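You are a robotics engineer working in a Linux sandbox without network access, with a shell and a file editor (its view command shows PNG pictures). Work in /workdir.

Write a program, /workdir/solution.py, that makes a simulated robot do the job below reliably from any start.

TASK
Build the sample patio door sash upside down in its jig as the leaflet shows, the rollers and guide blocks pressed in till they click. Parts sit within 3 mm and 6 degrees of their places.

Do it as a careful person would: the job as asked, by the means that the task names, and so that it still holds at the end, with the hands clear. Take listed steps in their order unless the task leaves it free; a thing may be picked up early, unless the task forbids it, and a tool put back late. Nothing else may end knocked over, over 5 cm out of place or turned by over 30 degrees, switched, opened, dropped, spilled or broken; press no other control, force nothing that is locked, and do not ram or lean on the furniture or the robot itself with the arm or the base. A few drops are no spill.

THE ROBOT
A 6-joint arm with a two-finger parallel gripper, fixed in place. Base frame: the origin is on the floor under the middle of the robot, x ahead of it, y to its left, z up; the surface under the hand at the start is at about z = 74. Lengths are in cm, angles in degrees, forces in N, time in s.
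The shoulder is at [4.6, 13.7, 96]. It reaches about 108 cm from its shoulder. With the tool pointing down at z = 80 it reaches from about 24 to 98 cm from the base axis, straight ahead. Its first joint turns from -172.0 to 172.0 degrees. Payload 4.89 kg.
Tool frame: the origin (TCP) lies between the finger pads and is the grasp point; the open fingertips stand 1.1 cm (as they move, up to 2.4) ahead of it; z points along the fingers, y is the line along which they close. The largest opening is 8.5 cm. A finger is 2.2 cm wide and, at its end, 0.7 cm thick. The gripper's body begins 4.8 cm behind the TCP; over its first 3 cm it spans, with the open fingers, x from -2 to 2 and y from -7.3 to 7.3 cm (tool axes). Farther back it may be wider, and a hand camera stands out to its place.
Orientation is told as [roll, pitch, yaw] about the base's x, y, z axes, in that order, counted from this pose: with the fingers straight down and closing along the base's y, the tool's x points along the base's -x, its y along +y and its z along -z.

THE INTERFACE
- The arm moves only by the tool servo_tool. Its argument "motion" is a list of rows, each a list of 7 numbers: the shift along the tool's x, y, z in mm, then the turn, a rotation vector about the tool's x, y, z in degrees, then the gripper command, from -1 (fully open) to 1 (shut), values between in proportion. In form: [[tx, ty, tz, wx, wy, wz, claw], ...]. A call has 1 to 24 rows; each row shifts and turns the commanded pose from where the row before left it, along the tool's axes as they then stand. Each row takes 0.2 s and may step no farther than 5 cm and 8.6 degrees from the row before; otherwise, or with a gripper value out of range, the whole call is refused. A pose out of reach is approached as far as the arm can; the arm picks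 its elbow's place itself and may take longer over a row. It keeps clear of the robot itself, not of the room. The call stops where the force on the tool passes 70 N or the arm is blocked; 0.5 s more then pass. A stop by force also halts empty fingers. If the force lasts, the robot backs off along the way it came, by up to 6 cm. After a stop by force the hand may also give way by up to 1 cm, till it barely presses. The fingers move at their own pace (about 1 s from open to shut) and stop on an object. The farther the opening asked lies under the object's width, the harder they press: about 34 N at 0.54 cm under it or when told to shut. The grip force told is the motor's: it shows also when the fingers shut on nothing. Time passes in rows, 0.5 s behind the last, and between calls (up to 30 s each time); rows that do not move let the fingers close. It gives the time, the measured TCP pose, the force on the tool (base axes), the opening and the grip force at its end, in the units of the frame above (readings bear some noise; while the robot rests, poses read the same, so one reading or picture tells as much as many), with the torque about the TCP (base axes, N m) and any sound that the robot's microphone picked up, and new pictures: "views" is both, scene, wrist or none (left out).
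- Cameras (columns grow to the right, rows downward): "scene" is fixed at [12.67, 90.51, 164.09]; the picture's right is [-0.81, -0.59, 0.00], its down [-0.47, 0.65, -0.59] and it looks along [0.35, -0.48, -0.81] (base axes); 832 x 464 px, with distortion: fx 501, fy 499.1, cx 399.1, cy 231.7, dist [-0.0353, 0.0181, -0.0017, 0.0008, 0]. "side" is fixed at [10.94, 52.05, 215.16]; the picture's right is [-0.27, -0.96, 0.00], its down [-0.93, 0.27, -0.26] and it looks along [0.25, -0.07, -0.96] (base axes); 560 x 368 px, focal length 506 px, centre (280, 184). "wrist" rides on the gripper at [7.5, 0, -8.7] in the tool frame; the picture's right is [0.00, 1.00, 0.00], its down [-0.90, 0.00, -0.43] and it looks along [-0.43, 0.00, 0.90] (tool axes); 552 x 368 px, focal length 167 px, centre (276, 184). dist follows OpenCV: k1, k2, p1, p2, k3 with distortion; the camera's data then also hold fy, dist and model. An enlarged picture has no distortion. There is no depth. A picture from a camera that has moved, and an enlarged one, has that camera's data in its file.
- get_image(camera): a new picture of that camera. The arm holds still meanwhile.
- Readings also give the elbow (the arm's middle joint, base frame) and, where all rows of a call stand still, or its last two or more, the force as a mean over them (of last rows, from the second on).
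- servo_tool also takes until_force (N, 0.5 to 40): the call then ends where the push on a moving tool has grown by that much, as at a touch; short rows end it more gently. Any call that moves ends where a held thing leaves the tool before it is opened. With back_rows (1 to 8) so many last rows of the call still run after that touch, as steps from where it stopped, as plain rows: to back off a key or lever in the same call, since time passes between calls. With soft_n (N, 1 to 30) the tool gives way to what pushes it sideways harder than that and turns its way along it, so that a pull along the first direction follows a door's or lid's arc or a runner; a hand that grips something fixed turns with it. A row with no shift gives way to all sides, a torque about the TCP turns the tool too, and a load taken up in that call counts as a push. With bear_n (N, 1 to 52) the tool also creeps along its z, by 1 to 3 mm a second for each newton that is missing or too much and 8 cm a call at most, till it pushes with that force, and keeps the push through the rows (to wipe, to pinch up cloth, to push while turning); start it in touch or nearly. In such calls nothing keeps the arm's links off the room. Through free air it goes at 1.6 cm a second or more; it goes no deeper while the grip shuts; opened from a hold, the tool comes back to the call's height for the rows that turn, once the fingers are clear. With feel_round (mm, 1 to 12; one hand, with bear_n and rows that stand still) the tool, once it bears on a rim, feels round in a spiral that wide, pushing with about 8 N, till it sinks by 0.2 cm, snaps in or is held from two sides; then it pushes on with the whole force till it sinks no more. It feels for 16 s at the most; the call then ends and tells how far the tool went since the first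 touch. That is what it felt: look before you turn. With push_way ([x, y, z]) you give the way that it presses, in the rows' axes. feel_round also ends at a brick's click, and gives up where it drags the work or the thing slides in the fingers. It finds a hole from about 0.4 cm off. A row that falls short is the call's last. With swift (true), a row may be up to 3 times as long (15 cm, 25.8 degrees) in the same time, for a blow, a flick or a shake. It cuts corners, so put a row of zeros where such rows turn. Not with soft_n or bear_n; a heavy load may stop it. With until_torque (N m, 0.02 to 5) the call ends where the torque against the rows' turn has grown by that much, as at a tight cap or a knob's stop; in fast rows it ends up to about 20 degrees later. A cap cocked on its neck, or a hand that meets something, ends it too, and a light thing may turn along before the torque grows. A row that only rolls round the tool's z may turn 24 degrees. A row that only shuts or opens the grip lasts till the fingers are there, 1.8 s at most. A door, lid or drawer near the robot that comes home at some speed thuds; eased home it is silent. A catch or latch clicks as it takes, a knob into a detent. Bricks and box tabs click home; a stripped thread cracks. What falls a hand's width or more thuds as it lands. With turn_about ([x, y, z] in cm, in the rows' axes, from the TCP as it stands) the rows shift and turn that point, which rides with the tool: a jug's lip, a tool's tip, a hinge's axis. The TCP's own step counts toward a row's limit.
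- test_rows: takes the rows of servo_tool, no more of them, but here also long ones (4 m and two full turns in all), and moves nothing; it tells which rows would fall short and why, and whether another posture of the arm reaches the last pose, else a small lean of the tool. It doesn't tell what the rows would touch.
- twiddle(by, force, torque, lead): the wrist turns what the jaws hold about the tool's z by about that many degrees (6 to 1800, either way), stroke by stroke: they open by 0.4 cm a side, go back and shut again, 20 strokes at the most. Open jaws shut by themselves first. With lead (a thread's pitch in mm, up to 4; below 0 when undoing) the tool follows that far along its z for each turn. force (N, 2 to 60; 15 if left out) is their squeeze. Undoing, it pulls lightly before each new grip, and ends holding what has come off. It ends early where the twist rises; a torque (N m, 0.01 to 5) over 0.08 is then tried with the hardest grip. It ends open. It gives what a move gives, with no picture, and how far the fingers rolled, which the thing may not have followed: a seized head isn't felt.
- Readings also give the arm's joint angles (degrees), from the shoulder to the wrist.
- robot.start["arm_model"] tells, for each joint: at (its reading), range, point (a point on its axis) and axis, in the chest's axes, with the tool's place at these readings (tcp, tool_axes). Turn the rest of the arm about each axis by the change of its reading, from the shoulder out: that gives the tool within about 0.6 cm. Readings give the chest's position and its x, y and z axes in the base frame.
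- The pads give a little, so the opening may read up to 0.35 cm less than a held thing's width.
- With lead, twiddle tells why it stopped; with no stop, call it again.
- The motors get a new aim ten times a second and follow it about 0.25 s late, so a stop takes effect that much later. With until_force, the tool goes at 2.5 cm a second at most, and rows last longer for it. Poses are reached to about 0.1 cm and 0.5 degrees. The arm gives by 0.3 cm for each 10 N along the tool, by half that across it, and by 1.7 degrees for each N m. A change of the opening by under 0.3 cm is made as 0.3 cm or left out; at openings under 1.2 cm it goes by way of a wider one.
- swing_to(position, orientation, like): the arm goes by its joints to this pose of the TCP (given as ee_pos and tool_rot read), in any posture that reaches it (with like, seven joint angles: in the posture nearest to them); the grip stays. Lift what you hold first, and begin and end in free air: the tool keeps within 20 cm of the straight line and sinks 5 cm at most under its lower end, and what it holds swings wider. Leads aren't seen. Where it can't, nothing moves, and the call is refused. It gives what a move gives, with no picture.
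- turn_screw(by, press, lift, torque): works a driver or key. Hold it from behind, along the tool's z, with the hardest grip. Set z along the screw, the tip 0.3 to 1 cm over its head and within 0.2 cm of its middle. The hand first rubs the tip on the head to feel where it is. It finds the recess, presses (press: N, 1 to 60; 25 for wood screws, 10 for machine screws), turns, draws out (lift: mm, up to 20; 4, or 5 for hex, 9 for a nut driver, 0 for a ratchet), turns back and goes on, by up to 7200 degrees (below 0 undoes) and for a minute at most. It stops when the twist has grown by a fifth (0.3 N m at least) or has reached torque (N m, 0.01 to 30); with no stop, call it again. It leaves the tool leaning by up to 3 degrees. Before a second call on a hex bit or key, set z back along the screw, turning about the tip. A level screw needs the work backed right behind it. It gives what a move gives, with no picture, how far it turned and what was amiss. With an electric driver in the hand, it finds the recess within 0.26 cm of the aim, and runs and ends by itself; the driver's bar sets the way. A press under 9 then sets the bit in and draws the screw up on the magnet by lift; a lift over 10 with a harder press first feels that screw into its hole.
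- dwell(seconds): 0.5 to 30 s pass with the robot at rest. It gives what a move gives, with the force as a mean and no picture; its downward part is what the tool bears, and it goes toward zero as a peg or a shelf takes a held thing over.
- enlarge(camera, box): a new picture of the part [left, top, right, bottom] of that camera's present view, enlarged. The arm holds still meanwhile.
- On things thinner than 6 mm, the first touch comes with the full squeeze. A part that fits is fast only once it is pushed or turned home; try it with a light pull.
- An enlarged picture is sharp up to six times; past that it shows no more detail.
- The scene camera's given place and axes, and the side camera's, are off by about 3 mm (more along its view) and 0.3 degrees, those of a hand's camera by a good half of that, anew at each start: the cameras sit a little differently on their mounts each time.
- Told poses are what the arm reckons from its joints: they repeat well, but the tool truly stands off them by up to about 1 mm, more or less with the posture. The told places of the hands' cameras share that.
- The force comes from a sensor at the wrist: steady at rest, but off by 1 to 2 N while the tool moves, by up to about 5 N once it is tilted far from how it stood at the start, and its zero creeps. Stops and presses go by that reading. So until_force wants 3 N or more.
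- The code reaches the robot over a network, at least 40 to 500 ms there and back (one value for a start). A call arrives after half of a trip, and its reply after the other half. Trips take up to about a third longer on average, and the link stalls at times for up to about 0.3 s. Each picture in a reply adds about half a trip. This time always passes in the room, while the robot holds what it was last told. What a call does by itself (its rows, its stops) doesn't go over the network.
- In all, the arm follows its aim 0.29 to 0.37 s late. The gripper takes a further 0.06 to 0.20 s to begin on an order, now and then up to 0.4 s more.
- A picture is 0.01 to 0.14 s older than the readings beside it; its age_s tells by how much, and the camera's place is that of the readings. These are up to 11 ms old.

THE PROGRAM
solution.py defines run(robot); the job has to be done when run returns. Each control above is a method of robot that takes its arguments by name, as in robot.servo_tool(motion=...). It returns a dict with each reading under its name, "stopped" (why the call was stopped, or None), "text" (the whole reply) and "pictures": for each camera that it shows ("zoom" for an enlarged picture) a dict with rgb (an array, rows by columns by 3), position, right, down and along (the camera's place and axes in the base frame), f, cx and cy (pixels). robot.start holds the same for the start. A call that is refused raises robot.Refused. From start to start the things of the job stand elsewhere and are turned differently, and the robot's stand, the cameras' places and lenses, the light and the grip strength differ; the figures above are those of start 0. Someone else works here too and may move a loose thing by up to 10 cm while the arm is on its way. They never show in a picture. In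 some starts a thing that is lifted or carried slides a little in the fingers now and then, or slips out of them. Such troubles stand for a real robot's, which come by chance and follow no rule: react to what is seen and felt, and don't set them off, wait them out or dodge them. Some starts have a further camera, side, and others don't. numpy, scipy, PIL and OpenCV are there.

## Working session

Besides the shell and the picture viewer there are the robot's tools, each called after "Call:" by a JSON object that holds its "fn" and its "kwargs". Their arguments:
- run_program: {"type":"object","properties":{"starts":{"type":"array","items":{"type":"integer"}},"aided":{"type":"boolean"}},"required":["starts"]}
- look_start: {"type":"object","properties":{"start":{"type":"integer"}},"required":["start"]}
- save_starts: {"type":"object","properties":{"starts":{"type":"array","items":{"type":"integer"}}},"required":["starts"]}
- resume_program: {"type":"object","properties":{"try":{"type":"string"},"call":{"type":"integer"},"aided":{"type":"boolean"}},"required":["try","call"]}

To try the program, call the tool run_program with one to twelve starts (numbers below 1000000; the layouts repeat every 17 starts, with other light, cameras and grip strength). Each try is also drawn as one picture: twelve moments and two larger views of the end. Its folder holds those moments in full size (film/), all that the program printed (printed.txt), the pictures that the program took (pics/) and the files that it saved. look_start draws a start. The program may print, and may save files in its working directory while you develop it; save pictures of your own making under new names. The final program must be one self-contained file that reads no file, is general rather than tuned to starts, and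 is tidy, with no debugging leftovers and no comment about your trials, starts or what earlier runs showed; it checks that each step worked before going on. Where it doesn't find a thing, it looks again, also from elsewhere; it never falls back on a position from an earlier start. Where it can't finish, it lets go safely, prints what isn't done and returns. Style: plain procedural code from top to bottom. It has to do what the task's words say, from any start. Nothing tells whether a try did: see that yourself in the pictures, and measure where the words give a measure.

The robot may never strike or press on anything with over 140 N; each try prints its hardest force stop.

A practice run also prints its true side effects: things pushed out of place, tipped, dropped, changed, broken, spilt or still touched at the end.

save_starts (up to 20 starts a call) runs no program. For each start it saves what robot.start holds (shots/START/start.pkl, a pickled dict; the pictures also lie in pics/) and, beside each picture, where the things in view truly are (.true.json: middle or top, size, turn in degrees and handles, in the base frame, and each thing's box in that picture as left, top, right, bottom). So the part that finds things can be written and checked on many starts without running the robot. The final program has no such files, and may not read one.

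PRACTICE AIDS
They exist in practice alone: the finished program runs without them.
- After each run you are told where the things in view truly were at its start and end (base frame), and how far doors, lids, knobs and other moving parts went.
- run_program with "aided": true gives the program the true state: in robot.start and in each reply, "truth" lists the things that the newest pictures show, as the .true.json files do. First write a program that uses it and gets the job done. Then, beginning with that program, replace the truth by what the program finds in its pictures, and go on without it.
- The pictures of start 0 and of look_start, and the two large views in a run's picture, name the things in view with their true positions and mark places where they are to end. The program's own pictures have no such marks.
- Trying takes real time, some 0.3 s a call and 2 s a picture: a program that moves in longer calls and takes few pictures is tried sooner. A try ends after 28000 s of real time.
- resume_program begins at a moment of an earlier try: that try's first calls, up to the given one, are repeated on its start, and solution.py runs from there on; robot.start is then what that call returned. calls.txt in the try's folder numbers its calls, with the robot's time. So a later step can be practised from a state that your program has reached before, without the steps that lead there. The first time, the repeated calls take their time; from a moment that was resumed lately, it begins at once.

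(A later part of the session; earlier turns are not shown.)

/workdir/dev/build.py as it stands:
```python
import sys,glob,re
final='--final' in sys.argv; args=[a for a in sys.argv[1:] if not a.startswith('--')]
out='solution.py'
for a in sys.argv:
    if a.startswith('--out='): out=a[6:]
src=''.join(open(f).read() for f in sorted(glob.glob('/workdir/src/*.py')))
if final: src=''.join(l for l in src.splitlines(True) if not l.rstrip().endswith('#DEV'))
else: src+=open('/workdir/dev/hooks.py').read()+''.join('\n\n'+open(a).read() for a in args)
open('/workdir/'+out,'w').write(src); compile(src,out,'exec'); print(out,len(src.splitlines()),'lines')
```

```bash
cd /workdir && cat src/c_vision.py; cat dev/ev.sh dev/pic.py; sed -n 1,60p dev/lib.py
```

```text
# ---------------------------------------------------------------- pictures

NOMINAL_MOUNT = frame((7.5, 0, -8.75), (0, -25.5, 0)) @ turned(z=90)


def view_of(picture, on_hand):
    """A picture with its camera, the tool's pose and the boxes of the robot that may show in it."""
    told = frame(picture['position'])
    told[:3, :3] = Rotation.from_matrix(np.array([picture[k] for k in ('right', 'down', 'along')]).T).as_matrix()
    tool, hand = told @ inv(NOMINAL_MOUNT) if on_hand else arm.aim, hand_boxes(arm.opening)
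    return Record(image=picture['rgb'].astype('f4'), told=told, on_hand=on_hand, tool=tool,
                  focal=np.array([picture['f'], picture.get('fy', picture['f'])]),
                  centre=np.array([picture['cx'], picture['cy']]) - 0.5, dist=picture.get('dist'),
                  robot=tool @ hand[4:] if on_hand else arm_boxes(joints_for(tool)[0], hand)[0])


def camera_of(view):
    return view.told @ (arm.mount_error if view.on_hand else world.scene_error)


def project(view, points, camera=None):
    camera = camera_of(view) if camera is None else camera
    local = (points - camera[:3, 3]) @ camera[:3, :3]
    flat = local[..., :2] / np.maximum(local[..., 2:], 1e-3)
    if view.dist is not None:
        r2 = (flat ** 2).sum(-1, keepdims=True)
        flat = flat * (1 + view.dist[0] * r2 + view.dist[1] * r2 ** 2)
    return flat * view.focal + view.centre


def sample(image, pixels, outside=np.nan):
    pixels = pixels.astype('f4')
    return cv2.remap(image, pixels[..., 0], pixels[..., 1], cv2.INTER_LINEAR, borderValue=(outside,) * 4)


def enlarged(camera, whole, pixel, zoom):
    size = np.array(whole.image.shape[1::-1])
    half = size / zoom / 2
    pixel = np.clip(pixel, half, size - half)
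    reply = robot.enlarge(camera=camera, box=[int(v) for v in (*pixel - half, *pixel + half)])
    return view_of(reply['pictures']['zoom'], whole.on_hand)


def photo(zoom=1.75, middle=None):
    """An enlarged picture from the hand's camera, around a point or of all ahead of the fingers."""
    whole = arm.whole_view
    pixel = (whole.centre[0], 0) if middle is None else project(whole, np.asarray(middle), arm.aim @ NOMINAL_MOUNT)
    view = enlarged('wrist', whole, pixel, zoom)
    if arm.load:
        arm.load.pose = view.tool @ arm.hold
    return view


def scene_photo(middle, height):
    """An enlarged picture from the fixed camera that takes in a height around a point."""
    whole = world.whole_view
    zoom = len(whole.image) * norm(middle - whole.told[:3, 3]) / whole.focal[0] / height
    return enlarged('scene', whole, project(whole, middle), zoom)


# ---------------------------------------------------------------- fitting shapes to edges

def hidden(points, eye, solids):
    covered = np.zeros(len(points), bool)
    for solid in solids:
        if not len(points) or ((np.vstack([points, eye]) @ solid[:, :3].T).min(0) > solid[:, 3]).any():
            continue
        here, there = points @ solid[:, :3].T - solid[:, 3], solid[:, :3] @ eye - solid[:, 3]
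        cross = here / np.where(np.abs(here - there) < 1e-9, 1e-9, here - there)
        enter = np.where(here > 0, np.where(there > 0, 2, cross), 0).max(1)
        leave = np.where((here <= 0) & (there > 0), cross, 1).min(1)
        covered |= enter < leave
    return covered


def blockers(view, *ignored):
    """The solids that may hide something in a view: the robot and the other things."""
    return np.array([solid_of(b) for b in [*view.robot, *(t.pose @ b for t in others(*ignored) for b in t.kind.opaque)]])


def edge_profiles(view, camera, shape, pose, reach, solids):
    """Spots on the visible edges of a shape, and the picture's contrast across each, within reach."""
    eye = apply(inv(pose), camera[:3, 3])
    scale = view.focal[0] / max((pose[:3, 3] - camera[:3, 3]) @ camera[:3, 2], 5)
    start, end, face, other_face = shape.edges.transpose(1, 0, 2)
    counts = np.maximum(1, np.round(norm(end - start, axis=1) * scale / 7)).astype(int)
    edge = np.repeat(np.arange(len(counts)), counts)
    piece = (end - start)[edge] / counts[edge, None]
    spots = start[edge] + piece * (np.arange(len(edge)) - np.repeat(np.cumsum(counts) - counts, counts) + 0.5)[:, None]
    rays = unit(eye - spots)
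    pixels = project(view, apply(pose, spots), camera)
    along = project(view, apply(pose, spots + 0.4 * piece), camera) - pixels
    seen = np.maximum((rays * face[edge]).sum(1), (rays * other_face[edge]).sum(1)) > 0.03
    seen &= ((pixels > 4) & (pixels < np.array(view.image.shape[1::-1]) - 5)).all(1) & (norm(along, axis=1) > 0.6)
    outside = (spots + 0.02 * (face + other_face)[edge])[seen]
    seen[seen] = ~hidden(outside, eye, shape.solids) & ~hidden(apply(pose, outside), camera[:3, 3], solids)
    if not seen.any():
        return None
    pixels, along = pixels[seen], along[seen]
    across = unit(along)[:, ::-1] * [1, -1]
    reach = max(reach * scale, 1.5)
    offsets = np.arange(-np.ceil(reach) - 3, np.ceil(reach) + 3.1, 0.5)
    strip = (pixels[:, None, None] + offsets[:, None, None] * across[:, None, None]
             + np.linspace(-1, 1, 5)[:, None] * along[:, None, None])
    strip = np.clip(strip, 0, np.array(view.image.shape[1::-1]) - 1.01).reshape(len(pixels), -1, 2)
    colours = sample(view.image, strip, 0).reshape(len(pixels), -1, 5, 3).mean(2)
    contrast = 2 * norm(gaussian_filter1d(colours, 1.6, axis=1, order=1), axis=2)
    return Record(spots=spots[seen], pixels=pixels, across=across, offsets=offsets, contrast=contrast, reach=reach)


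def match_edges(view, camera, shape, pose, reach, solids):
    """Adds to the profiles where the nearest clear edge of the picture lies, and how sure that is."""
    found = edge_profiles(view, camera, shape, pose, reach, solids)
    if found is None:
        return None
    contrast, offsets = found.contrast, found.offsets[1:-1]
    peaks = (contrast[:, 1:-1] >= contrast[:, :-2]) & (contrast[:, 1:-1] > contrast[:, 2:]) & (np.abs(offsets) <= found.reach)
    scores = peaks * contrast[:, 1:-1] ** 0.6 * np.exp(-1.2 * (offsets / found.reach) ** 2)
    best, rows = scores.argmax(1), np.arange(len(scores))
    before, peak, after = (contrast[rows, best + k] for k in range(3))
    offset = offsets[best] + 0.25 * (before - after) / np.minimum(before - 2 * peak + after, -1e-6)
    found.weight = (scores.max(1) > 0) * peak ** 2 / (peak ** 2 + 5 ** 2)
    found.pixels = found.pixels + np.where(found.weight > 0, offset, 0)[:, None] * found.across
    return found


def fit_edges(layout, spread, reaches, guess=0):
    """Finds the values that make shapes fit the edges in pictures.

    layout(values) lists (view, camera, shape, pose, hiding solids); spread is how far each
    value may be from zero. Gives the values, and for each spot on the edges how well it then fits.
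    """
    spread = np.array(spread, float)
    values = np.zeros(len(spread)) + guess
    for reach in reaches:
        matches = [match_edges(*item[:4], reach, item[4]) for item in layout(values)]
        if not any(matches):
            return values, np.zeros(1)

        def misses(trial):
            return np.concatenate([((project(view, apply(pose, m.spots), camera) - m.pixels) * m.across).sum(1)
                                   for (view, camera, _, pose, _), m in zip(layout(trial), matches) if m])

        sure = np.concatenate([m.weight for m in matches if m])
        tolerance = np.concatenate([np.full(len(m.weight), max(0.2 * m.reach, 0.5)) for m in matches if m])
        miss = misses(values)
        slopes = np.stack([(misses(values + 1e-3 * d) - miss) / 1e-3 for d in np.eye(len(values))], 1)
        change = 0 * values
        for widen in (4, 3, 2, 1, 1, 1, 1):
            weight = sure / (1 + ((miss + slopes @ change) / (widen * tolerance)) ** 2)
            change = -np.linalg.solve(slopes.T @ (slopes * weight[:, None]) + np.diag(spread ** -2),
                                      slopes.T @ (weight * miss) + values / spread ** 2)
        values = values + change
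    return values, sure * np.exp(-(miss + slopes @ change) ** 2 / 2)


def fit_pose(thing, pose, views, spread, reaches, pivot=None, masks=()):
    """Refines the pose of a thing; spread is its freedom along and about the axes of the pivot or the room.

    Edges inside the masks, which are boxes, are left out.
    """
    pivot = frame(pose[:3, 3]) if pivot is None else pivot
    solids = [[*blockers(view, thing), *map(solid_of, masks)] for view in views]
    free = np.nonzero(spread)[0]

    def placed(values):
        full = np.zeros(6)
        full[free] = values
        return pivot @ frame(full[:3], full[3:]) @ inv(pivot) @ pose

    values, fits = fit_edges(
        lambda values: [(v, camera_of(v), thing.kind.shape, placed(values), s) for v, s in zip(views, solids)],
        np.array(spread)[free], reaches)
    return Record(pose=placed(values), quality=fits.mean(), evidence=(fits - 0.3).sum(), count=len(fits))
#!/bin/bash
# events of a run, from the first trouble on
for d in "$@"; do echo "== $d"; grep -nE 'STEP|TROUBLE|survey|stopped' $d/o.txt | grep -v 'changed by as much' | sed -e 's/  */ /g' -e 's/\[[0-9]*\] //' | awk '/STEP/{if(!t){last=$0;next}} /TROUBLE|stopped/{if(!t&&last)print last; t=3} /STEP/{t--} {print}' | cut -c1-${W:-170} | head -${N:-24}; done
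# usage: pic.py run pattern [max]: the wrist zoom pictures taken just before log lines that match
import sys,re,glob,os,json,cv2,numpy as np
d,pat=sys.argv[1:3]; mx=int(sys.argv[3]) if len(sys.argv)>3 else 4
fs=sorted(glob.glob(d+'/pics/*zoom.json'),key=lambda f:int(os.path.basename(f).split('_')[0])); J=[json.load(open(f)) for f in fs]
from scipy.spatial.transform import Rotation as R
last=None; out=[]; k0=0
for l in open(d+'/o.txt'):
    m=re.search(r' t([\d.]+) \[(.*?)\] \[(.*?)\]',l)
    if m: last=m
    if re.search(pat,l) and len(out)<mx:
        p=np.array(eval(last[2])); Rm=R.from_euler('xyz',eval(last[3]),degrees=True).as_matrix()@np.diag([-1,1,-1]); c=p+Rm@[7.5,0,-8.75]
        k=next((k for k in range(k0,len(J)) if np.linalg.norm(J[k]['position']-c)<0.2),None)
        if k is None: continue
        k0=k+1; im=cv2.imread(fs[k][:-4]+'png'); im=(255*(im/255)**.7).astype('u1'); print(fs[k],l[:150].strip()); out.append(cv2.resize(im,(480,320),interpolation=cv2.INTER_AREA))
while len(out)%3: out.append(0*out[0])
cv2.imwrite(sys.argv[4] if len(sys.argv)>4 else '/tmp/a.png',np.vstack([np.hstack(out[i:i+3]) for i in range(0,len(out),3)]))
import sys,glob,pickle,json,os
sys.path.insert(0,'/workdir/dev')
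for _f in sorted(glob.glob('/workdir/src/*.py'))+['/workdir/dev/hooks.py']: exec(compile(open(_f).read(),_f,'exec'))
def note(*a): print(*[('%.2f' % v if isinstance(v, float) else v) for v in a])
from mont import mont
arm.opening=8.52; arm.mount_error=np.eye(4); world.scene_error=np.eye(4); arm.shoulder=np.array([6,0,96.]); arm.load=None; world.top=74.
def load(f,on_hand=True,opening=8.52):
    p=json.load(open(f.replace('.png','.json'))); p['rgb']=cv2.imread(f)[...,::-1]; arm.opening=opening; return view_of(p,on_hand)
def start(s): return pickle.load(open(f'/workdir/shots/{s}/start.pkl','rb'))
def truth(s): return json.load(open(f'/workdir/shots/{s%17}/pics/000_scene.true.json'))['things']
def bgr(i): return np.ascontiguousarray(np.nan_to_num(i).clip(0,255).astype('u1')[...,::-1])
def zooms(d): return [load(f) for f in sorted(glob.glob(d+'/pics/*zoom.png')) if abs(json.load(open(f.replace('.png','.json')))['position'][2]-74)<62]
def drawbox(im,v,B,col=(0,0,255),k=1):
    C=np.array(list(itertools.product((-1,1),repeat=3)),float); uv=(project(v,apply(B,C))+.5)*k-.5
    for i in range(8):
        for j in range(i):
            if np.abs(C[i]-C[j]).sum()==2: cv2.line(im,tuple((uv[i]*16).astype(int)),tuple((uv[j]*16).astype(int)),col,1,cv2.LINE_AA,4)
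def draw(v,items,k=2,crop=None,gain=1):
    im=cv2.resize(bgr(255*(v.image/255)**(1/gain)),None,fx=k,fy=k,interpolation=cv2.INTER_CUBIC); P=[]
    for s,T in items:
        m=edge_profiles(v,camera_of(v),s,T,.1,[])
        if not m: continue
        for p,a in zip(m.pixels,m.across):
            t=a[::-1]*[1,-1]*1.2; P.append(p)
            cv2.line(im,*[tuple(np.round(((q+.5)*k-.5)*16).astype(int)) for q in (p-t,p+t)],(0,0,255),1,cv2.LINE_AA,4)
    if crop and P:
        lo=np.maximum((np.min(P,0)-crop)*k,0).astype(int); hi=((np.max(P,0)+crop)*k).astype(int); im=im[lo[1]:hi[1],lo[0]:hi[0]]
    return im
world.things=[]
STARTS=(17,1,2,3,5,6,9,11,12,13,32)
NAMES={'head rail':HEAD_RAIL,'corner peg':PEG,'sash stile':STILE,'acrylic pane':PANE,'roller rail':ROLLER_RAIL,'dust seal':SEAL,'sash roller':ROLLER,'guide block':GUIDE}
def true_things(s):
    out=[]
    for t in truth(s):
        if t['name'] in NAMES:
            k=NAMES[t['name']]; out.append(Record(kind=k,built=False,pose=frame(t['centre'],(0,0,t['yaw']))@(turned(x=90) if k is ROLLER else turned())))
    return out
KINDS={k.name:k for k in (HEAD_RAIL,ROLLER_RAIL,PEG,STILE,PANE,ROLLER,GUIDE,SEAL,JIG,HOLDER,LEAFLET)}
def load_world(s):
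    w=pickle.load(open(glob.glob(f'/workdir/runs/01[67]_start{s}/w.pkl')[0],'rb'))
    world.things=[Record(kind=KINDS[n],pose=p,shifts=0,built=n=='jig',quality=q,merit=m) for n,p,q,m in w['things']]
    world.bench=w['bench']; world.top=w['top']; arm.mount_error=w['mount']; arm.aim=w['aim']; arm.load=None; arm.opening=8.52
    world.jig=[t for t in world.things if t.kind is JIG][0]; world.jig.place=np.eye(4); world.built={'jig':world.jig}
    world.keep_out=keep_out_around(world.bench)
def fake_build(step,thing=None):
    thing=thing or [t for t in world.things if t.kind is step.kind and not t.built][0]
    thing.pose=goal_of(step); thing.place=step.place; thing.built=True; world.built[step.name]=thing
def all_grips():
    for kind,_ in STOCK[2:]: kind.grips=grips_of(kind)
```

```bash
cd /workdir && cp -r src dev/src_037 && cp solution.py dev/final_037.py && python3 dev/build.py
```

```text
solution.py 1924 lines
```

Call:
{"fn": "run_program", "kwargs": {"starts": [67,73,75,76,77,78,79,80], "aided": true}}

```text
start 67: the program ran to its end; ended at 1088 s after 502 calls; force stops 0; side effects: none; picture: runs/038_start67/film.png
truly, at the start (base frame, cm): head rail middle [51.9, 63.6, 75.6], turned 104.0 degrees; corner peg middle [60.3, 67.7, 76.5], turned -102.0 degrees; corner peg middle [69.2, 41.5, 76.5], turned -139.0 degrees; corner peg middle [60.6, 59.8, 76.5], turned 71.0 degrees; corner peg middle [59.2, 78.0, 76.5], turned -80.0 degrees; sash stile middle [56.2, 34.4, 80.0], turned 160.0 degrees; sash stile middle [74.1, -0.1, 80.0], turned -86.0 degrees; acrylic pane middle [69.2, 65.2, 81.5], turned -93.0 degrees; roller rail middle [48.1, 30.3, 76.2], turned -93.0 degrees; dust seal middle [67.5, 10.2, 75.2], turned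 110.0 degrees; sash roller middle [50.3, 13.2, 74.7], turned 8.0 degrees; guide block middle [74.3, 22.2, 75.1], turned 100.0 degrees; sash roller middle [61.6, 5.4, 74.7], turned 40.0 degrees; guide block middle [79.1, 24.7, 75.1], turned 9.0 degrees
truly, at the end (base frame, cm): head rail middle [63.5, 37.5, 76.4], turned 90.0 degrees; corner peg middle [63.6, 47.4, 77.9], turned -90.0 degrees; corner peg middle [63.6, 27.6, 77.9], turned 180.0 degrees; corner peg middle [63.6, 27.6, 89.9], turned 90.0 degrees; corner peg middle [63.6, 47.3, 89.9], turned -90.0 degrees; sash stile middle [63.5, 27.6, 84.0], turned 90.0 degrees; sash stile middle [63.6, 47.4, 84.0], turned -90.0 degrees; acrylic pane middle [63.6, 37.5, 83.9], turned -90.0 degrees; roller rail middle [63.6, 37.4, 92.2], turned -90.0 degrees; dust seal middle [63.6, 37.4, 94.4], turned 90.0 degrees; sash roller middle [63.6, 31.9, 93.9], turned 90.0 degrees; guide block middle [63.6, 27.5, 94.3], turned 90.0 degrees; sash roller middle [63.6, 42.9, 93.9], turned 90.0 degrees; guide block middle [63.6, 47.3, 94.3], turned -1.0 degrees; leaflet middle [82.2, 54.4, 88.7], turned -94.0 degrees; pane holder middle [69.4, 65.2, 75.5], turned -93.0 degrees
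At the second stile: the stile slipped out of the fingers.
At the second stile: the stile slipped out of the fingers.
At the second stile: the stile slipped out of the fingers.
At the second stile: the stile slipped out of the fingers.
The sash is built.

start 73: the program ran to its end; ended at 768 s after 405 calls; force stops 0; side effects: none; picture: runs/038_start73/film.png
truly, at the start (base frame, cm): head rail middle [61.8, 73.2, 75.6], turned -101.0 degrees; corner peg middle [55.6, 82.4, 76.5], turned 109.0 degrees; corner peg middle [81.6, 46.6, 76.5], turned -62.0 degrees; corner peg middle [65.9, 47.5, 76.5], turned 75.0 degrees; corner peg middle [69.6, 73.7, 76.5], turned 47.0 degrees; sash stile middle [89.2, 27.3, 80.0], turned 130.0 degrees; sash stile middle [77.2, 28.8, 80.0], turned 128.0 degrees; acrylic pane middle [78.9, 72.7, 81.5], turned -115.0 degrees; roller rail middle [60.5, 44.8, 76.2], turned -96.0 degrees; dust seal middle [81.9, 39.3, 75.2], turned -156.0 degrees; sash roller middle [68.0, 13.0, 74.7], turned 34.0 degrees; guide block middle [66.2, 21.8, 75.1], turned -43.0 degrees; sash roller middle [59.3, 26.2, 74.7], turned 113.0 degrees; guide block middle [73.8, 20.9, 75.1], turned 26.0 degrees; oil bottle middle [82.0, 0.7, 78.9], turned -90.0 degrees; track brush middle [78.7, -5.3, 78.3], turned -90.0 degrees
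truly, at the end (base frame, cm): head rail middle [73.5, 47.5, 76.4], turned -90.0 degrees; corner peg middle [73.5, 57.4, 89.9], turned 90.0 degrees; corner peg middle [73.5, 37.6, 77.9], turned -90.0 degrees; corner peg middle [73.5, 57.3, 77.9], turned 0.0 degrees; corner peg middle [73.5, 37.6, 89.9], turned 90.0 degrees; sash stile middle [73.5, 57.4, 84.0], turned -90.0 degrees; sash stile middle [73.5, 37.6, 84.0], turned 90.0 degrees; acrylic pane middle [73.5, 47.5, 83.9], turned -90.0 degrees; roller rail middle [73.5, 47.5, 92.2], turned -90.0 degrees; dust seal middle [73.5, 47.5, 94.4], turned -90.0 degrees; sash roller middle [73.5, 53.0, 93.9], turned 90.0 degrees; guide block middle [73.5, 57.4, 94.3], turned -1.0 degrees; sash roller middle [73.5, 42.0, 93.9], turned 90.0 degrees; guide block middle [73.5, 37.6, 94.3], turned 0.0 degrees; leaflet middle [93.2, 66.9, 88.7], turned -89.0 degrees; pane holder middle [79.1, 72.6, 75.5], turned -115.0 degrees
At the head rail: the head rail slipped out of the fingers.
At the second roller: the roller is not where it was.
The sash is built.

start 75: the program ran to its end; ended at 869 s after 444 calls; force stops 0; side effects: none; picture: runs/038_start75/film.png
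truly, at the start (base frame, cm): head rail middle [50.1, 59.4, 75.6], turned -87.0 degrees; corner peg middle [56.0, 55.6, 76.5], turned -33.0 degrees; corner peg middle [55.6, 64.6, 76.5], turned 164.0 degrees; corner peg middle [55.6, 38.6, 76.5], turned -144.0 degrees; corner peg middle [54.3, 43.8, 76.5], turned 27.0 degrees; sash stile middle [48.3, 21.2, 80.0], turned 82.0 degrees; sash stile middle [47.8, 4.9, 80.0], turned 86.0 degrees; acrylic pane middle [68.8, 60.0, 81.5], turned -90.0 degrees; roller rail middle [54.2, 21.8, 76.2], turned -86.0 degrees; dust seal middle [67.1, -4.8, 75.2], turned 165.0 degrees; sash roller middle [47.5, 14.9, 74.7], turned -167.0 degrees; guide block middle [76.5, 17.8, 75.1], turned 139.0 degrees; sash roller middle [70.0, 7.9, 74.7], turned 115.0 degrees; guide block middle [72.0, 15.9, 75.1], turned 159.0 degrees
truly, at the end (base frame, cm): head rail middle [63.5, 32.6, 76.4], turned -90.0 degrees; corner peg middle [63.5, 22.6, 89.9], turned -90.0 degrees; corner peg middle [63.5, 42.5, 89.9], turned -180.0 degrees; corner peg middle [63.6, 22.6, 77.9], turned -180.0 degrees; corner peg middle [63.5, 42.5, 77.9], turned 0.0 degrees; sash stile middle [63.5, 22.6, 84.0], turned 90.0 degrees; sash stile middle [63.5, 42.5, 84.0], turned -90.0 degrees; acrylic pane middle [63.5, 32.5, 83.9], turned -90.0 degrees; roller rail middle [63.5, 32.6, 92.2], turned -90.0 degrees; dust seal middle [63.5, 32.6, 94.4], turned -90.0 degrees; sash roller middle [63.5, 27.1, 93.9], turned 90.0 degrees; guide block middle [63.5, 22.7, 94.3], turned -180.0 degrees; sash roller middle [63.5, 38.1, 93.9], turned 90.0 degrees; guide block middle [63.5, 42.5, 94.3], turned 179.0 degrees; leaflet middle [81.8, 53.0, 88.7], turned -94.0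 degrees; pane holder middle [69.0, 60.0, 75.5], turned -90.0 degrees
At the second stile: the stile slipped out of the fingers.
At the first roller: the roller is not where it was.
The sash is built.

start 76: the program ran to its end; ended at 883 s after 435 calls; force stops 0; side effects: none; picture: runs/038_start76/film.png
truly, at the start (base frame, cm): head rail middle [64.2, 58.8, 75.6], turned -92.0 degrees; corner peg middle [68.7, 72.0, 76.5], turned -116.0 degrees; corner peg middle [56.0, 59.4, 76.5], turned -29.0 degrees; corner peg middle [81.2, 48.7, 76.5], turned -17.0 degrees; corner peg middle [77.4, 73.8, 76.5], turned 136.0 degrees; sash stile middle [86.1, 25.0, 80.0], turned 151.0 degrees; sash stile middle [74.9, 9.8, 80.0], turned -147.0 degrees; acrylic pane middle [75.8, 62.3, 81.5], turned -99.0 degrees; roller rail middle [62.5, 34.2, 76.2], turned -103.0 degrees; dust seal middle [58.0, 19.3, 75.2], turned -143.0 degrees; sash roller middle [84.7, 3.1, 74.7], turned 137.0 degrees; guide block middle [87.4, 13.0, 75.1], turned 103.0 degrees; sash roller middle [80.6, 17.7, 74.7], turned 109.0 degrees; guide block middle [57.0, 13.6, 75.1], turned -40.0 degrees
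truly, at the end (base frame, cm): head rail middle [73.5, 37.5, 76.4], turned -90.0 degrees; corner peg middle [73.5, 27.6, 89.9], turned -90.0 degrees; corner peg middle [73.5, 47.4, 77.9], turned -90.0 degrees; corner peg middle [73.5, 27.6, 77.9], turned 1.0 degrees; corner peg middle [73.5, 47.4, 89.9], turned 90.0 degrees; sash stile middle [73.4, 47.5, 84.0], turned -90.0 degrees; sash stile middle [73.5, 27.7, 84.0], turned 92.0 degrees; acrylic pane middle [73.4, 37.5, 83.9], turned -90.0 degrees; roller rail middle [73.5, 37.5, 92.2], turned 90.0 degrees; dust seal middle [73.5, 37.5, 94.4], turned -90.0 degrees; sash roller middle [73.5, 43.0, 93.9], turned 90.0 degrees; guide block middle [73.5, 27.6, 94.3], turned 89.0 degrees; sash roller middle [73.5, 32.0, 93.9], turned 90.0 degrees; guide block middle [73.5, 47.4, 94.3], turned -1.0 degrees; leaflet middle [92.1, 58.7, 88.7], turned -91.0 degrees; pane holder middle [76.1, 62.2, 75.5], turned -99.0 degrees
At the roller rail: the roller rail slipped out of the fingers.
At the roller rail: the roller rail is not where it was.
The sash is built.

start 77: the program ran to its end; ended at 1086 s after 547 calls; force stops 0; side effects: none; picture: runs/038_start77/film.png
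truly, at the start (base frame, cm): head rail middle [48.4, 43.7, 75.6], turned 90.0 degrees; corner peg middle [58.9, 60.5, 76.5], turned -52.0 degrees; corner peg middle [55.2, 70.6, 76.5], turned 152.0 degrees; corner peg middle [49.4, 74.1, 76.5], turned 155.0 degrees; corner peg middle [54.2, 63.8, 76.5], turned 54.0 degrees; sash stile middle [69.4, 22.1, 80.0], turned -55.0 degrees; sash stile middle [66.3, 10.9, 80.0], turned -177.0 degrees; acrylic pane middle [66.0, 64.1, 81.5], turned -97.0 degrees; roller rail middle [53.6, 40.1, 76.2], turned -88.0 degrees; dust seal middle [76.6, 8.0, 75.2], turned -166.0 degrees; sash roller middle [56.0, 18.3, 74.7], turned -135.0 degrees; guide block middle [74.1, 14.4, 75.1], turned 105.0 degrees; sash roller middle [78.1, 26.3, 74.7], turned -130.0 degrees; guide block middle [53.7, 11.2, 75.1], turned 37.0 degrees; oil bottle middle [72.0, -9.3, 78.9], turned -90.0 degrees; track brush middle [68.7, -15.3, 78.3], turned -90.0 degrees
truly, at the end (base frame, cm): head rail middle [63.5, 37.6, 76.4], turned 90.0 degrees; corner peg middle [63.4, 27.7, 89.9], turned -91.0 degrees; corner peg middle [63.6, 47.4, 89.9], turned 89.0 degrees; corner peg middle [63.5, 27.7, 77.9], turned 91.0 degrees; corner peg middle [63.6, 47.4, 77.9], turned 0.0 degrees; sash stile middle [63.5, 47.5, 84.0], turned -90.0 degrees; sash stile middle [63.5, 27.7, 84.0], turned 91.0 degrees; acrylic pane middle [63.5, 37.6, 83.9], turned -90.0 degrees; roller rail middle [63.5, 37.5, 92.2], turned -91.0 degrees; dust seal middle [76.6, 8.0, 75.2], turned -166.0 degrees; sash roller middle [63.4, 32.0, 93.9], turned 89.0 degrees; guide block middle [74.1, 14.4, 75.1], turned 105.0 degrees; sash roller middle [49.9, 66.0, 76.5], turned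 -1.0 degrees; guide block middle [53.7, 11.2, 75.1], turned 37.0 degrees; coil spring middle [51.8, 87.5, 75.6], turned -90.0 degrees; square spindle middle [58.5, 86.3, 78.5], turned -90.0 degrees
At the second lower peg: the corner peg slipped out of the fingers.
At the second roller: the roller slipped out of the fingers.
At the second roller: no roller was found.
At the second roller: the fingers did not get the roller.
At the second roller: the fingers did not get the roller.
At the second roller: the fingers did not get the roller.
At the second roller: the fingers did not get the roller.
At the second roller: the fingers did not get the roller.
At the second roller: the fingers did not get the roller.
Stopped: the second roller could not be brought to its place
Not done: second roller, first guide block, second guide block, dust seal

start 78: the program ran to its end; ended at 706 s after 376 calls; force stops 0; side effects: none; picture: runs/038_start78/film.png
truly, at the start (base frame, cm): head rail middle [52.4, 65.3, 75.6], turned -85.0 degrees; corner peg middle [62.2, 62.8, 76.5], turned 110.0 degrees; corner peg middle [58.5, 68.1, 76.5], turned 171.0 degrees; corner peg middle [60.8, 55.2, 76.5], turned 107.0 degrees; corner peg middle [68.3, 19.9, 76.5], turned -49.0 degrees; sash stile middle [59.0, 38.5, 80.0], turned 122.0 degrees; sash stile middle [61.7, -3.5, 80.0], turned 123.0 degrees; acrylic pane middle [75.3, 62.4, 81.5], turned -83.0 degrees; roller rail middle [52.5, 40.2, 76.2], turned -98.0 degrees; dust seal middle [77.3, 36.1, 75.2], turned 140.0 degrees; sash roller middle [58.6, 19.4, 74.7], turned -61.0 degrees; guide block middle [78.0, 22.4, 75.1], turned -33.0 degrees; sash roller middle [70.2, 12.7, 74.7], turned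 49.0 degrees; guide block middle [63.4, 9.2, 75.1], turned 110.0 degrees
truly, at the end (base frame, cm): head rail middle [68.5, 37.6, 76.4], turned -90.0 degrees; corner peg middle [68.5, 27.7, 89.9], turned 90.0 degrees; corner peg middle [68.5, 47.5, 89.9], turned -180.0 degrees; corner peg middle [68.5, 47.5, 77.9], turned 90.0 degrees; corner peg middle [68.6, 27.7, 77.9], turned 0.0 degrees; sash stile middle [68.5, 27.6, 84.0], turned 90.0 degrees; sash stile middle [68.5, 47.5, 84.0], turned -90.0 degrees; acrylic pane middle [68.5, 37.6, 83.9], turned -90.0 degrees; roller rail middle [68.5, 37.6, 92.2], turned -90.0 degrees; dust seal middle [68.5, 37.6, 94.4], turned 90.0 degrees; sash roller middle [68.4, 43.1, 93.9], turned 89.0 degrees; guide block middle [68.5, 27.7, 94.3], turned 1.0 degrees; sash roller middle [68.5, 32.1, 93.9], turned 90.0 degrees; guide block middle [68.4, 47.5, 94.3], turned 90.0 degrees; leaflet middle [88.1, 57.8, 88.7], turned -91.0 degrees; pane holder middle [75.6, 62.4, 75.5], turned -83.0 degrees
At the roller rail: the roller rail is not where it was.
The sash is built.

start 79: the program ran to its end; ended at 416 s after 239 calls; force stops 0; side effects: none; picture: runs/038_start79/film.png
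truly, at the start (base frame, cm): head rail middle [54.1, 70.6, 75.6], turned -91.0 degrees; corner peg middle [66.6, 79.9, 76.5], turned 123.0 degrees; corner peg middle [77.2, 55.6, 76.5], turned 80.0 degrees; corner peg middle [49.4, 59.4, 76.5], turned -90.0 degrees; corner peg middle [71.9, 81.1, 76.5], turned 69.0 degrees; sash stile middle [61.6, 7.3, 80.0], turned 117.0 degrees; sash stile middle [90.8, 34.0, 80.0], turned 66.0 degrees; acrylic pane middle [63.6, 68.2, 81.5], turned -122.0 degrees; roller rail middle [55.7, 44.8, 76.2], turned -106.0 degrees; dust seal middle [56.2, 11.2, 75.2], turned 8.0 degrees; sash roller middle [70.9, 21.4, 74.7], turned -61.0 degrees; guide block middle [62.1, 20.4, 75.1], turned -2.0 degrees; sash roller middle [81.0, 37.1, 74.7], turned 100.0 degrees; guide block middle [72.8, 15.4, 75.1], turned -70.0 degrees; oil bottle middle [77.0, -4.3, 78.9], turned -90.0 degrees
truly, at the end (base frame, cm): head rail middle [68.5, 42.5, 76.4], turned -90.0 degrees; corner peg middle [66.6, 79.9, 76.5], turned 123.0 degrees; corner peg middle [68.4, 32.5, 77.9], turned 90.0 degrees; corner peg middle [68.5, 52.4, 77.9], turned -90.0 degrees; corner peg middle [71.9, 81.1, 76.5], turned 69.0 degrees; sash stile middle [68.5, 32.5, 84.0], turned 90.0 degrees; sash stile middle [82.2, 21.7, 75.3], turned -2.0 degrees; acrylic pane middle [63.6, 68.2, 81.5], turned -122.0 degrees; roller rail middle [55.7, 44.8, 76.2], turned -106.0 degrees; dust seal middle [56.2, 11.2, 75.2], turned 8.0 degrees; sash roller middle [70.9, 21.4, 74.7], turned -61.0 degrees; guide block middle [62.1, 20.4, 75.1], turned -2.0 degrees; sash roller middle [81.0, 37.1, 74.7], turned 100.0 degrees; guide block middle [72.8, 15.4, 75.1], turned -70.0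 degrees; oil bottle middle [77.0, -4.3, 78.9], turned -90.0 degrees; track brush middle [73.7, -10.3, 78.3], turned -90.0 degrees
At the second stile: the second stile would not go in.
At the second stile: the arm was stopped on its way.
At the second stile: the arm was stopped on its way.
At the second stile: the arm was stopped on its way.
At the second stile: the arm was stopped on its way.
At the second stile: the arm was stopped on its way.
At the second stile: the arm was stopped on its way.
At the second stile: the arm was stopped on its way.
Stopped: the second stile could not be brought to its place
While clearing away: the arm was stopped on its way
Not done: second stile, pane, first upper peg, second upper peg, roller rail, first roller, second roller, first guide block, second guide block, dust seal

start 80: the program ran to its end; ended at 992 s after 415 calls; force stops 0; side effects: none; picture: runs/038_start80/film.png
truly, at the start (base frame, cm): head rail middle [54.0, 65.6, 75.6], turned -93.0 degrees; corner peg middle [59.6, 61.0, 76.5], turned -40.0 degrees; corner peg middle [59.4, 41.0, 76.5], turned 33.0 degrees; corner peg middle [66.6, 52.7, 76.5], turned 156.0 degrees; corner peg middle [67.3, 72.3, 76.5], turned 27.0 degrees; sash stile middle [56.5, 34.0, 80.0], turned 103.0 degrees; sash stile middle [70.0, 14.3, 80.0], turned -66.0 degrees; acrylic pane middle [74.4, 62.7, 81.5], turned -90.0 degrees; roller rail middle [83.8, 24.6, 76.2], turned 47.0 degrees; dust seal middle [81.2, 5.5, 75.2], turned -48.0 degrees; sash roller middle [64.6, 3.8, 74.7], turned -41.0 degrees; guide block middle [56.9, 14.8, 75.1], turned 43.0 degrees; sash roller middle [50.3, 36.2, 74.7], turned 104.0 degrees; guide block middle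 [61.5, 11.7, 75.1], turned 162.0 degrees
truly, at the end (base frame, cm): head rail middle [68.5, 37.5, 76.4], turned -90.0 degrees; corner peg middle [68.6, 47.4, 77.9], turned -90.0 degrees; corner peg middle [68.5, 27.6, 89.9], turned 0.0 degrees; corner peg middle [68.5, 27.6, 77.9], turned -180.0 degrees; corner peg middle [68.6, 47.5, 89.9], turned -91.0 degrees; sash stile middle [68.4, 27.6, 84.0], turned 91.0 degrees; sash stile middle [68.6, 47.5, 84.0], turned -90.0 degrees; acrylic pane middle [68.5, 37.5, 83.9], turned -91.0 degrees; roller rail middle [68.5, 37.6, 92.2], turned 90.0 degrees; dust seal middle [68.6, 37.6, 94.4], turned -91.0 degrees; sash roller middle [68.6, 43.1, 93.9], turned 89.0 degrees; guide block middle [68.5, 27.7, 94.3], turned 90.0 degrees; sash roller middle [68.5, 32.1, 93.9], turned 90.0 degrees; guide block middle [68.6, 47.5, 94.3], turned -180.0 degrees; leaflet middle [87.0, 57.4, 88.7], turned -92.0 degrees; pane holder middle [74.7, 62.7, 75.5], turned -90.0 degrees
The sash is built.
```

```bash
cd /workdir && W=230 N=40 dev/ev.sh runs/038_start77 runs/038_start79
```

```text
== runs/038_start77
88:STEP second lower peg corner peg 1.54 pick [54.34 63.87 79.7 ] [-180. 0. -125.1] place [63.67 47.45 81.1 ] [180. 0. 179.9] 1.60 0.00 True
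98:servo 6 [0.07 0.51] t155.8 [52.52, 56.49, 91.23] [0.4, -0.2, 54.6] F[0.7, -0.4, 0.0] w0.0 stopped in row 6: the held thing left the tool; the commanded pose is now the measured one 
100:TROUBLE the corner peg slipped out of the fingers
113:survey: missing [] []
115:STEP second lower peg corner peg 1.57 pick [53.42 58.94 79.7 ] [-180. 0. -125.4] place [63.67 47.45 81.1 ] [180. 0. 179.9] 1.60 0.00 True
142:STEP first stile stile 1.17 pick [66.48 10.9 84.61] [-180. 0. -177.5] place [63.65 27.7 88.61] [180. 0. 89.9] 2.60 0.00 True
168:STEP second stile stile 1.08 pick [69.58 22.13 84.61] [-180. 0. 124.2] place [63.68 47.48 88.61] [180. 0. 89.9] 2.60 0.00 True
355:STEP second roller roller 13.18 pick [77.85 26.73 76.51] [180. -0. -40.4] place [61.89 43.06 95.71] [ 0.5 90. 0. ] 5.00 0.00 True
365:servo 24 [0.12 0.13] t586.5 [72.87, 26.78, 102.2] [-7.4, 8.6, 127.3] F[0.5, 0.5, 1.2] w0.68 stopped in row 16: the held thing left the tool; the commanded pose is now the measured on heard: thud
367:TROUBLE the roller slipped out of the fingers
416:survey: missing ['roller'] []
421:TROUBLE no roller was found
438:survey: missing [] [('roller', 'ERR [0.3 0.29 0.01] yaw 143.3/-23.0 tilt 90.0/90')]
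440:STEP second roller roller 13.86 pick [74.82 24.85 77.76] [180. 0. -36.7] place [49.4 66. 77.76] [180. 0. -0.] 1.40 0.00 False
447:STEP second roller roller 13.65 pick [74.54 24.46 77.76] [180. 0. -24.3] place [49.4 66. 77.76] [180. 0. -0.] 1.40 0.00 False
469:STEP second roller roller 8.16 pick [46.99 66.01 77.58] [180. -60. 0.1] place [63.68 41.97 97.57] [-180. 30. -90.5] 0.84 0.00 True
355:STEP second roller roller 13.18 pick [77.85 26.73 76.51] [180. -0. -40.4] place [61.89 43.06 95.71] [ 0.5 90. 0. ] 5.00 0.00 True
482:TROUBLE the fingers did not get the roller
495:survey: missing [] []
497:STEP second roller roller 8.29 pick [47.08 65.97 77.58] [180. -60. 0.6] place [63.68 41.97 97.57] [-180. 30. -90.5] 0.84 0.00 True
508:TROUBLE the fingers did not get the roller
521:survey: missing [] []
523:STEP second roller roller 8.27 pick [46.99 66.15 77.58] [180. -60. -1.8] place [63.68 41.97 97.57] [-180. 30. -90.5] 0.84 0.00 True
534:TROUBLE the fingers did not get the roller
547:survey: missing [] []
549:STEP second roller roller 8.26 pick [47. 66.15 77.58] [180. -60. -1.9] place [63.68 41.97 97.57] [-180. 30. -90.5] 0.84 0.00 True
561:TROUBLE the fingers did not get the roller
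574:survey: missing [] []
576:STEP second roller roller 8.29 pick [47.03 66.12 77.58] [180. -60. -0.9] place [63.68 41.97 97.57] [-180. 30. -90.5] 0.84 0.00 True
587:TROUBLE the fingers did not get the roller
600:survey: missing [] []
602:STEP second roller roller 8.27 pick [47.02 66.17 77.58] [180. -60. -1.3] place [63.68 41.97 97.57] [-180. 30. -90.5] 0.84 0.00 True
613:TROUBLE the fingers did not get the roller
== runs/038_start79
161:STEP second stile stile 1.37 pick [84.12 23.14 84.53] [180. -0. 164.4] place [68.47 52.37 88.53] [180. 0. -0.2] 3.20 0.00 True
287:TROUBLE the second stile would not go in
293:TROUBLE the arm was stopped on its way
296:TROUBLE the arm was stopped on its way
299:TROUBLE the arm was stopped on its way
302:TROUBLE the arm was stopped on its way
305:TROUBLE the arm was stopped on its way
308:TROUBLE the arm was stopped on its way
311:TROUBLE the arm was stopped on its way
```

```bash
cd /workdir && sed -n '355,368p;380,482p' runs/038_start77/o.txt | sed -e 's/  */ /g' | grep -v "servo [0-9]* \[0\.[0-9]* [0-9.]* *\] t.*w[0-9.]* $" | cut -c1-220 | head -70; echo; sed -n '478,482p' runs/038_start77/o.txt | cut -c1-200
```

```text
[36] STEP second roller roller 13.18 pick [77.85 26.73 76.51] [180. -0. -40.4] place [61.89 43.06 95.71] [ 0.5 90. 0. ] 5.00 0.00 True
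[36] servo 4 {'until_force': 12} [0.19 0.38] t572.9 [77.69, 26.65, 80.48] [0.3, -0.1, 139.4] F[-0.3, -0.5, 0.6] w6.96 
[36] look roller [78.23 26.31 74.71] [-90. 0. 49.8] [68. 17. -5.] 0.75 150 shift [0.09 0.15] ERR [0.13 0.01 0.01] yaw 49.8/-130.0 tilt 90.0/90
[36] servo 9 {'until_force': 8} [0.15 0.29] t578.8 [77.66, 26.63, 76.58] [0.2, -0.1, 139.9] F[0.2, -0.5, -0.5] w6.96 
[37] servo 24 [0.12 0.13] t586.5 [72.87, 26.78, 102.2] [-7.4, 8.6, 127.3] F[0.5, 0.5, 1.2] w0.68 stopped in row 16: the held thing left the tool; the commanded pose is now the measured on heard: thud
[37] TROUBLE the roller slipped out of the fingers
[37] DUMP 294 second roller upset
[38] cand roller [63.6 81.45 74.71] [ 90. -0. 164.5] 0.37 0.06 0
[38] cand roller [56.48 81.05 74.71] [90. 0. 26.4] 0.30 0.04 0
[39] locate roller 5 [75.13 24.21 76.51] [-23.4 -90. 0. ] cover 0.17 q 0.63 465 merit 0.11 ERR [0.13 0.01 0.01] yaw -23.4/-23.0 tilt 90.0/90
[40] locate roller 8 [75.17 24.2 76.51] [-156.9 90. 0. ] cover 0.06 q 0.70 177 merit 0.04 ERR [ 0.17 -0. 0.01] yaw 156.9/-23.0 tilt 90.0/90
[40] locate roller 8 [40.8 36.53 74.4 ] [-93.8 -0.7 89.8] cover 0.26 q 0.35 116 merit 0.09 ERR [-22.6 4.53 -19.5 ] yaw 89.8/89.0 tilt 86.2/0
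[41] locate roller 8 [40.79 33.71 74.39] [ 93.4 0.2 -89.9] cover 0.26 q 0.37 114 merit 0.10 ERR [-22.61 1.71 -19.51] yaw -89.9/89.0 tilt 86.6/0
[41] servo 4 {'until_force': 12} [0.06 0.19] t642.5 [50.41, 29.97, 84.56] [19.3, 10.5, 1.7] F[1.1, -3.0, -0.6] w0.0 
[41] servo 4 {'until_force': 12} [0.1 0.38] t646.7 [47.91, 36.65, 85.56] [-9.6, 12.2, -3.1] F[-0.1, -0.8, -0.6] w0.0 
[41] servo 6 {'until_force': 12} [0.1 0.31] t657.3 [45.04, 27.55, 85.29] [20.8, -3.3, 2.3] F[1.4, -2.2, -0.5] w0.0 
[42] locate roller 5 [41.78 31.38 73.86] [-145.8 -0.3 -90. ] cover 0.43 q 0.21 529 merit 0.09 ERR [-21.62 -0.62 -20.04] yaw -90.0/89.0 tilt 34.2/0
[42] locate roller 8 [75.17 24.2 76.51] [-156.9 90. 0. ] cover 0.06 q 0.70 177 merit 0.04 ERR [ 0.17 -0. 0.01] yaw 156.9/-23.0 tilt 90.0/90
[43] locate roller 8 [40.8 36.53 74.4 ] [-93.8 -0.7 89.8] cover 0.26 q 0.35 116 merit 0.09 ERR [-22.6 4.53 -19.5 ] yaw 89.8/89.0 tilt 86.2/0
[43] locate roller 8 [40.79 33.71 74.39] [ 93.4 0.2 -89.9] cover 0.26 q 0.37 114 merit 0.10 ERR [-22.61 1.71 -19.51] yaw -89.9/89.0 tilt 86.6/0
[44] servo 4 {'until_force': 12} [0.11 0.19] t671.3 [48.24, 45.35, 86.85] [-34.8, 0.0, 0.0] F[-0.9, 1.9, 0.6] w0.0 
[44] servo 2 {'until_force': 12} [0.09 0.34] t673.3 [46.77, 44.18, 86.78] [-25.0, -9.6, 2.0] F[0.2, 1.6, 1.3] w0.0 
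[44] servo 6 {'until_force': 12} [0.12 0.25] t681.3 [45.07, 30.3, 85.3] [21.1, -3.3, 1.7] F[1.2, -2.0, -0.2] w0.0 
[44] locate roller 5 [40.94 37.04 76.74] [ 36.8 0.1 -90. ] cover 0.39 q 0.18 479 merit 0.00 ERR [-22.46 5.04 -17.16] yaw -90.0/89.0 tilt 36.8/0
[45] locate roller 8 [75.17 24.2 76.51] [-156.9 90. 0. ] cover 0.06 q 0.70 177 merit 0.04 ERR [ 0.17 -0. 0.01] yaw 156.9/-23.0 tilt 90.0/90
[45] locate roller 8 [40.8 36.53 74.4 ] [-93.8 -0.7 89.8] cover 0.26 q 0.35 116 merit 0.09 ERR [-22.6 4.53 -19.5 ] yaw 89.8/89.0 tilt 86.2/0
[46] locate roller 8 [40.79 33.71 74.39] [ 93.4 0.2 -89.9] cover 0.26 q 0.37 114 merit 0.10 ERR [-22.61 1.71 -19.51] yaw -89.9/89.0 tilt 86.6/0
[46] survey: missing ['roller'] []
[46] in place? second roller [-0.03 0.04 1.42] [-0.09 0.01 -0.07] 0.40 86 ERR [ 0.26 11.08 1.43] yaw 89.4/89.0 tilt 0.1/0
[46] DUMP 352 second roller
[46] TROUBLE no roller was found
[46] DUMP 352 second roller upset
[47] lean [0.07 0.29] [ 513.13 -12.54 12.58 -189.2 -7.68] ERR [0.17 0.04 0.08] yaw 89.5/-91.0 tilt 0.3/0
[47] cand roller [75.3 24.49 76.51] [-143.3 90. 0. ] 0.57 0.26 1
[47] cand roller [63.8 80.63 75.86] [ 0. 0. 11.2] 0.39 0.07 0
[47] cand roller [56.35 80.7 75.86] [ 0. 0. 10.6] 0.33 0.05 0
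[47] cand roller [63.58 81.01 74.71] [90. 0. 29.7] 0.31 0.05 0
[47] cand roller [56.21 80.9 74.71] [90. 0. 27.3] 0.30 0.04 0
[47] survey: missing [] [('roller', 'ERR [0.3 0.29 0.01] yaw 143.3/-23.0 tilt 90.0/90')]
[47] DUMP 369 second roller
[53] STEP second roller roller 13.86 pick [74.82 24.85 77.76] [180. 0. -36.7] place [49.4 66. 77.76] [180. 0. -0.] 1.40 0.00 False
[53] servo 3 {'until_force': 12} [0.08 0.22] t732.2 [74.77, 24.9, 83.98] [-0.1, 0.2, 143.3] F[-0.2, -0.3, 0.9] w3.4 
[53] look roller [75.09 24.22 76.51] [-155.7 90. 0. ] [ 21. 15. -8. -21.] 0.47 124 shift [ 0.35 12.34] ERR [0.09 0.02 0.01] yaw 155.7/-23.0 tilt 90.0/90
[53] DUMP 374 second roller
[58] STEP second roller roller 13.65 pick [74.54 24.46 77.76] [180. 0. -24.3] place [49.4 66. 77.76] [180. 0. -0.] 1.40 0.00 False
[58] look roller [75.11 24.22 76.51] [-156.7 90. 0. ] [ 28. 22. -8. -10.] 0.53 124 shift [0.02 1.06] ERR [0.11 0.02 0.01] yaw 156.7/-23.0 tilt 90.0/90
[58] servo 13 {'until_force': 8} [0.16 0.31] t748.4 [74.43, 24.51, 77.83] [0.0, -0.3, 156.6] F[0.4, -0.8, 0.2] w3.4 
[59] servo 6 {'until_force': 12} [0.18 0.37] t766.8 [49.27, 66.05, 79.36] [-0.1, -0.3, -179.8] F[0.5, -1.1, -0.5] w1.4 
[59] alt 0.65 0.71 [0.19 0.69] ERR [ 0.06 0.06 -0.01] yaw 37.6/169.0 tilt 89.9/90
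[59] hold roller [ 0.01 -0.01 0.06] [-0.03 0.35 0.04] 0.71 156 ERR [ 0.06 0.06 -0.01] yaw 37.6/169.0 tilt 89.9/90 prior ERR [0.05 0.05 0.06] yaw 1
[59] servo 5 {'until_force': 4} [0.07 0.07] t772.2 [49.33, 66.0, 77.83] [0.0, -0.3, -179.9] F[0.1, -0.6, 0.8] w1.4 stopped in row 5: the force on the tool changed by as much as was asked; the commanded pos 
[59] look roller [50.05 66.01 76.51] [179.9 90. 0. ] [ 52. 24. -12. -3.] 0.72 124 shift [0.05 0.11] ERR [0.15 0.01 0.01] yaw -179.9/0.0 tilt 90.0/90
[59] DUMP 393 second roller
[60] STEP second roller roller 8.16 pick [46.99 66.01 77.58] [180. -60. 0.1] place [63.68 41.97 97.57] [-180. 30. -90.5] 0.84 0.00 True
[60] servo 4 {'until_force': 12} [0.05 0.12] t784.1 [46.11, 69.7, 83.72] [3.8, 27.4, -174.3] F[1.3, 2.3, 1.6] w2.92 
[60] servo 3 {'until_force': 12} [0.03 0.08] t789.2 [39.18, 66.02, 82.1] [0.1, 60.0, -179.8] F[0.2, 2.3, 1.7] w2.92 
[60] look roller [50.24 65.98 76.51] [179.4 90. 0. ] [36. 27. -0. 5.] 0.74 81 shift [0.19 0.51] ERR [ 0.34 -0.02 0.01] yaw -179.4/0.0 tilt 90.0/90
[60] servo 18 {'until_force': 8} [0.18 0.07] t796.9 [47.02, 65.88, 77.57] [0.1, 60.0, -179.2] F[0.5, 2.3, 2.4] w2.92 
[60] TROUBLE the fingers did not get the roller

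[60]   servo 18 {'until_force': 8} [0.18 0.07] t796.9 [47.02, 65.88, 77.57] [0.1, 60.0, -179.2] F[0.5, 2.3, 2.4] w2.92  
[60]   servo 1  [0.19 0.16] t798.5 [47.01, 65.88, 77.56] [0.1, 60.0, -179.1] F[0.8, 2.3, 2.4] w1.4  
[60]   servo 1  [0.19 0.16] t799.8 [47.01, 65.88, 77.56] [0.1, 60.0, -179.1] F[0.4, 2.2, 2.3] w2.88  
[60]   servo 5  [0.18 0.16] t801.6 [39.24, 65.77, 82.08] [0.1, 60.0, -179.1] F[1.3, 1.4, 2.2] w2.88  
[60] TROUBLE the fingers did not get the roller
```

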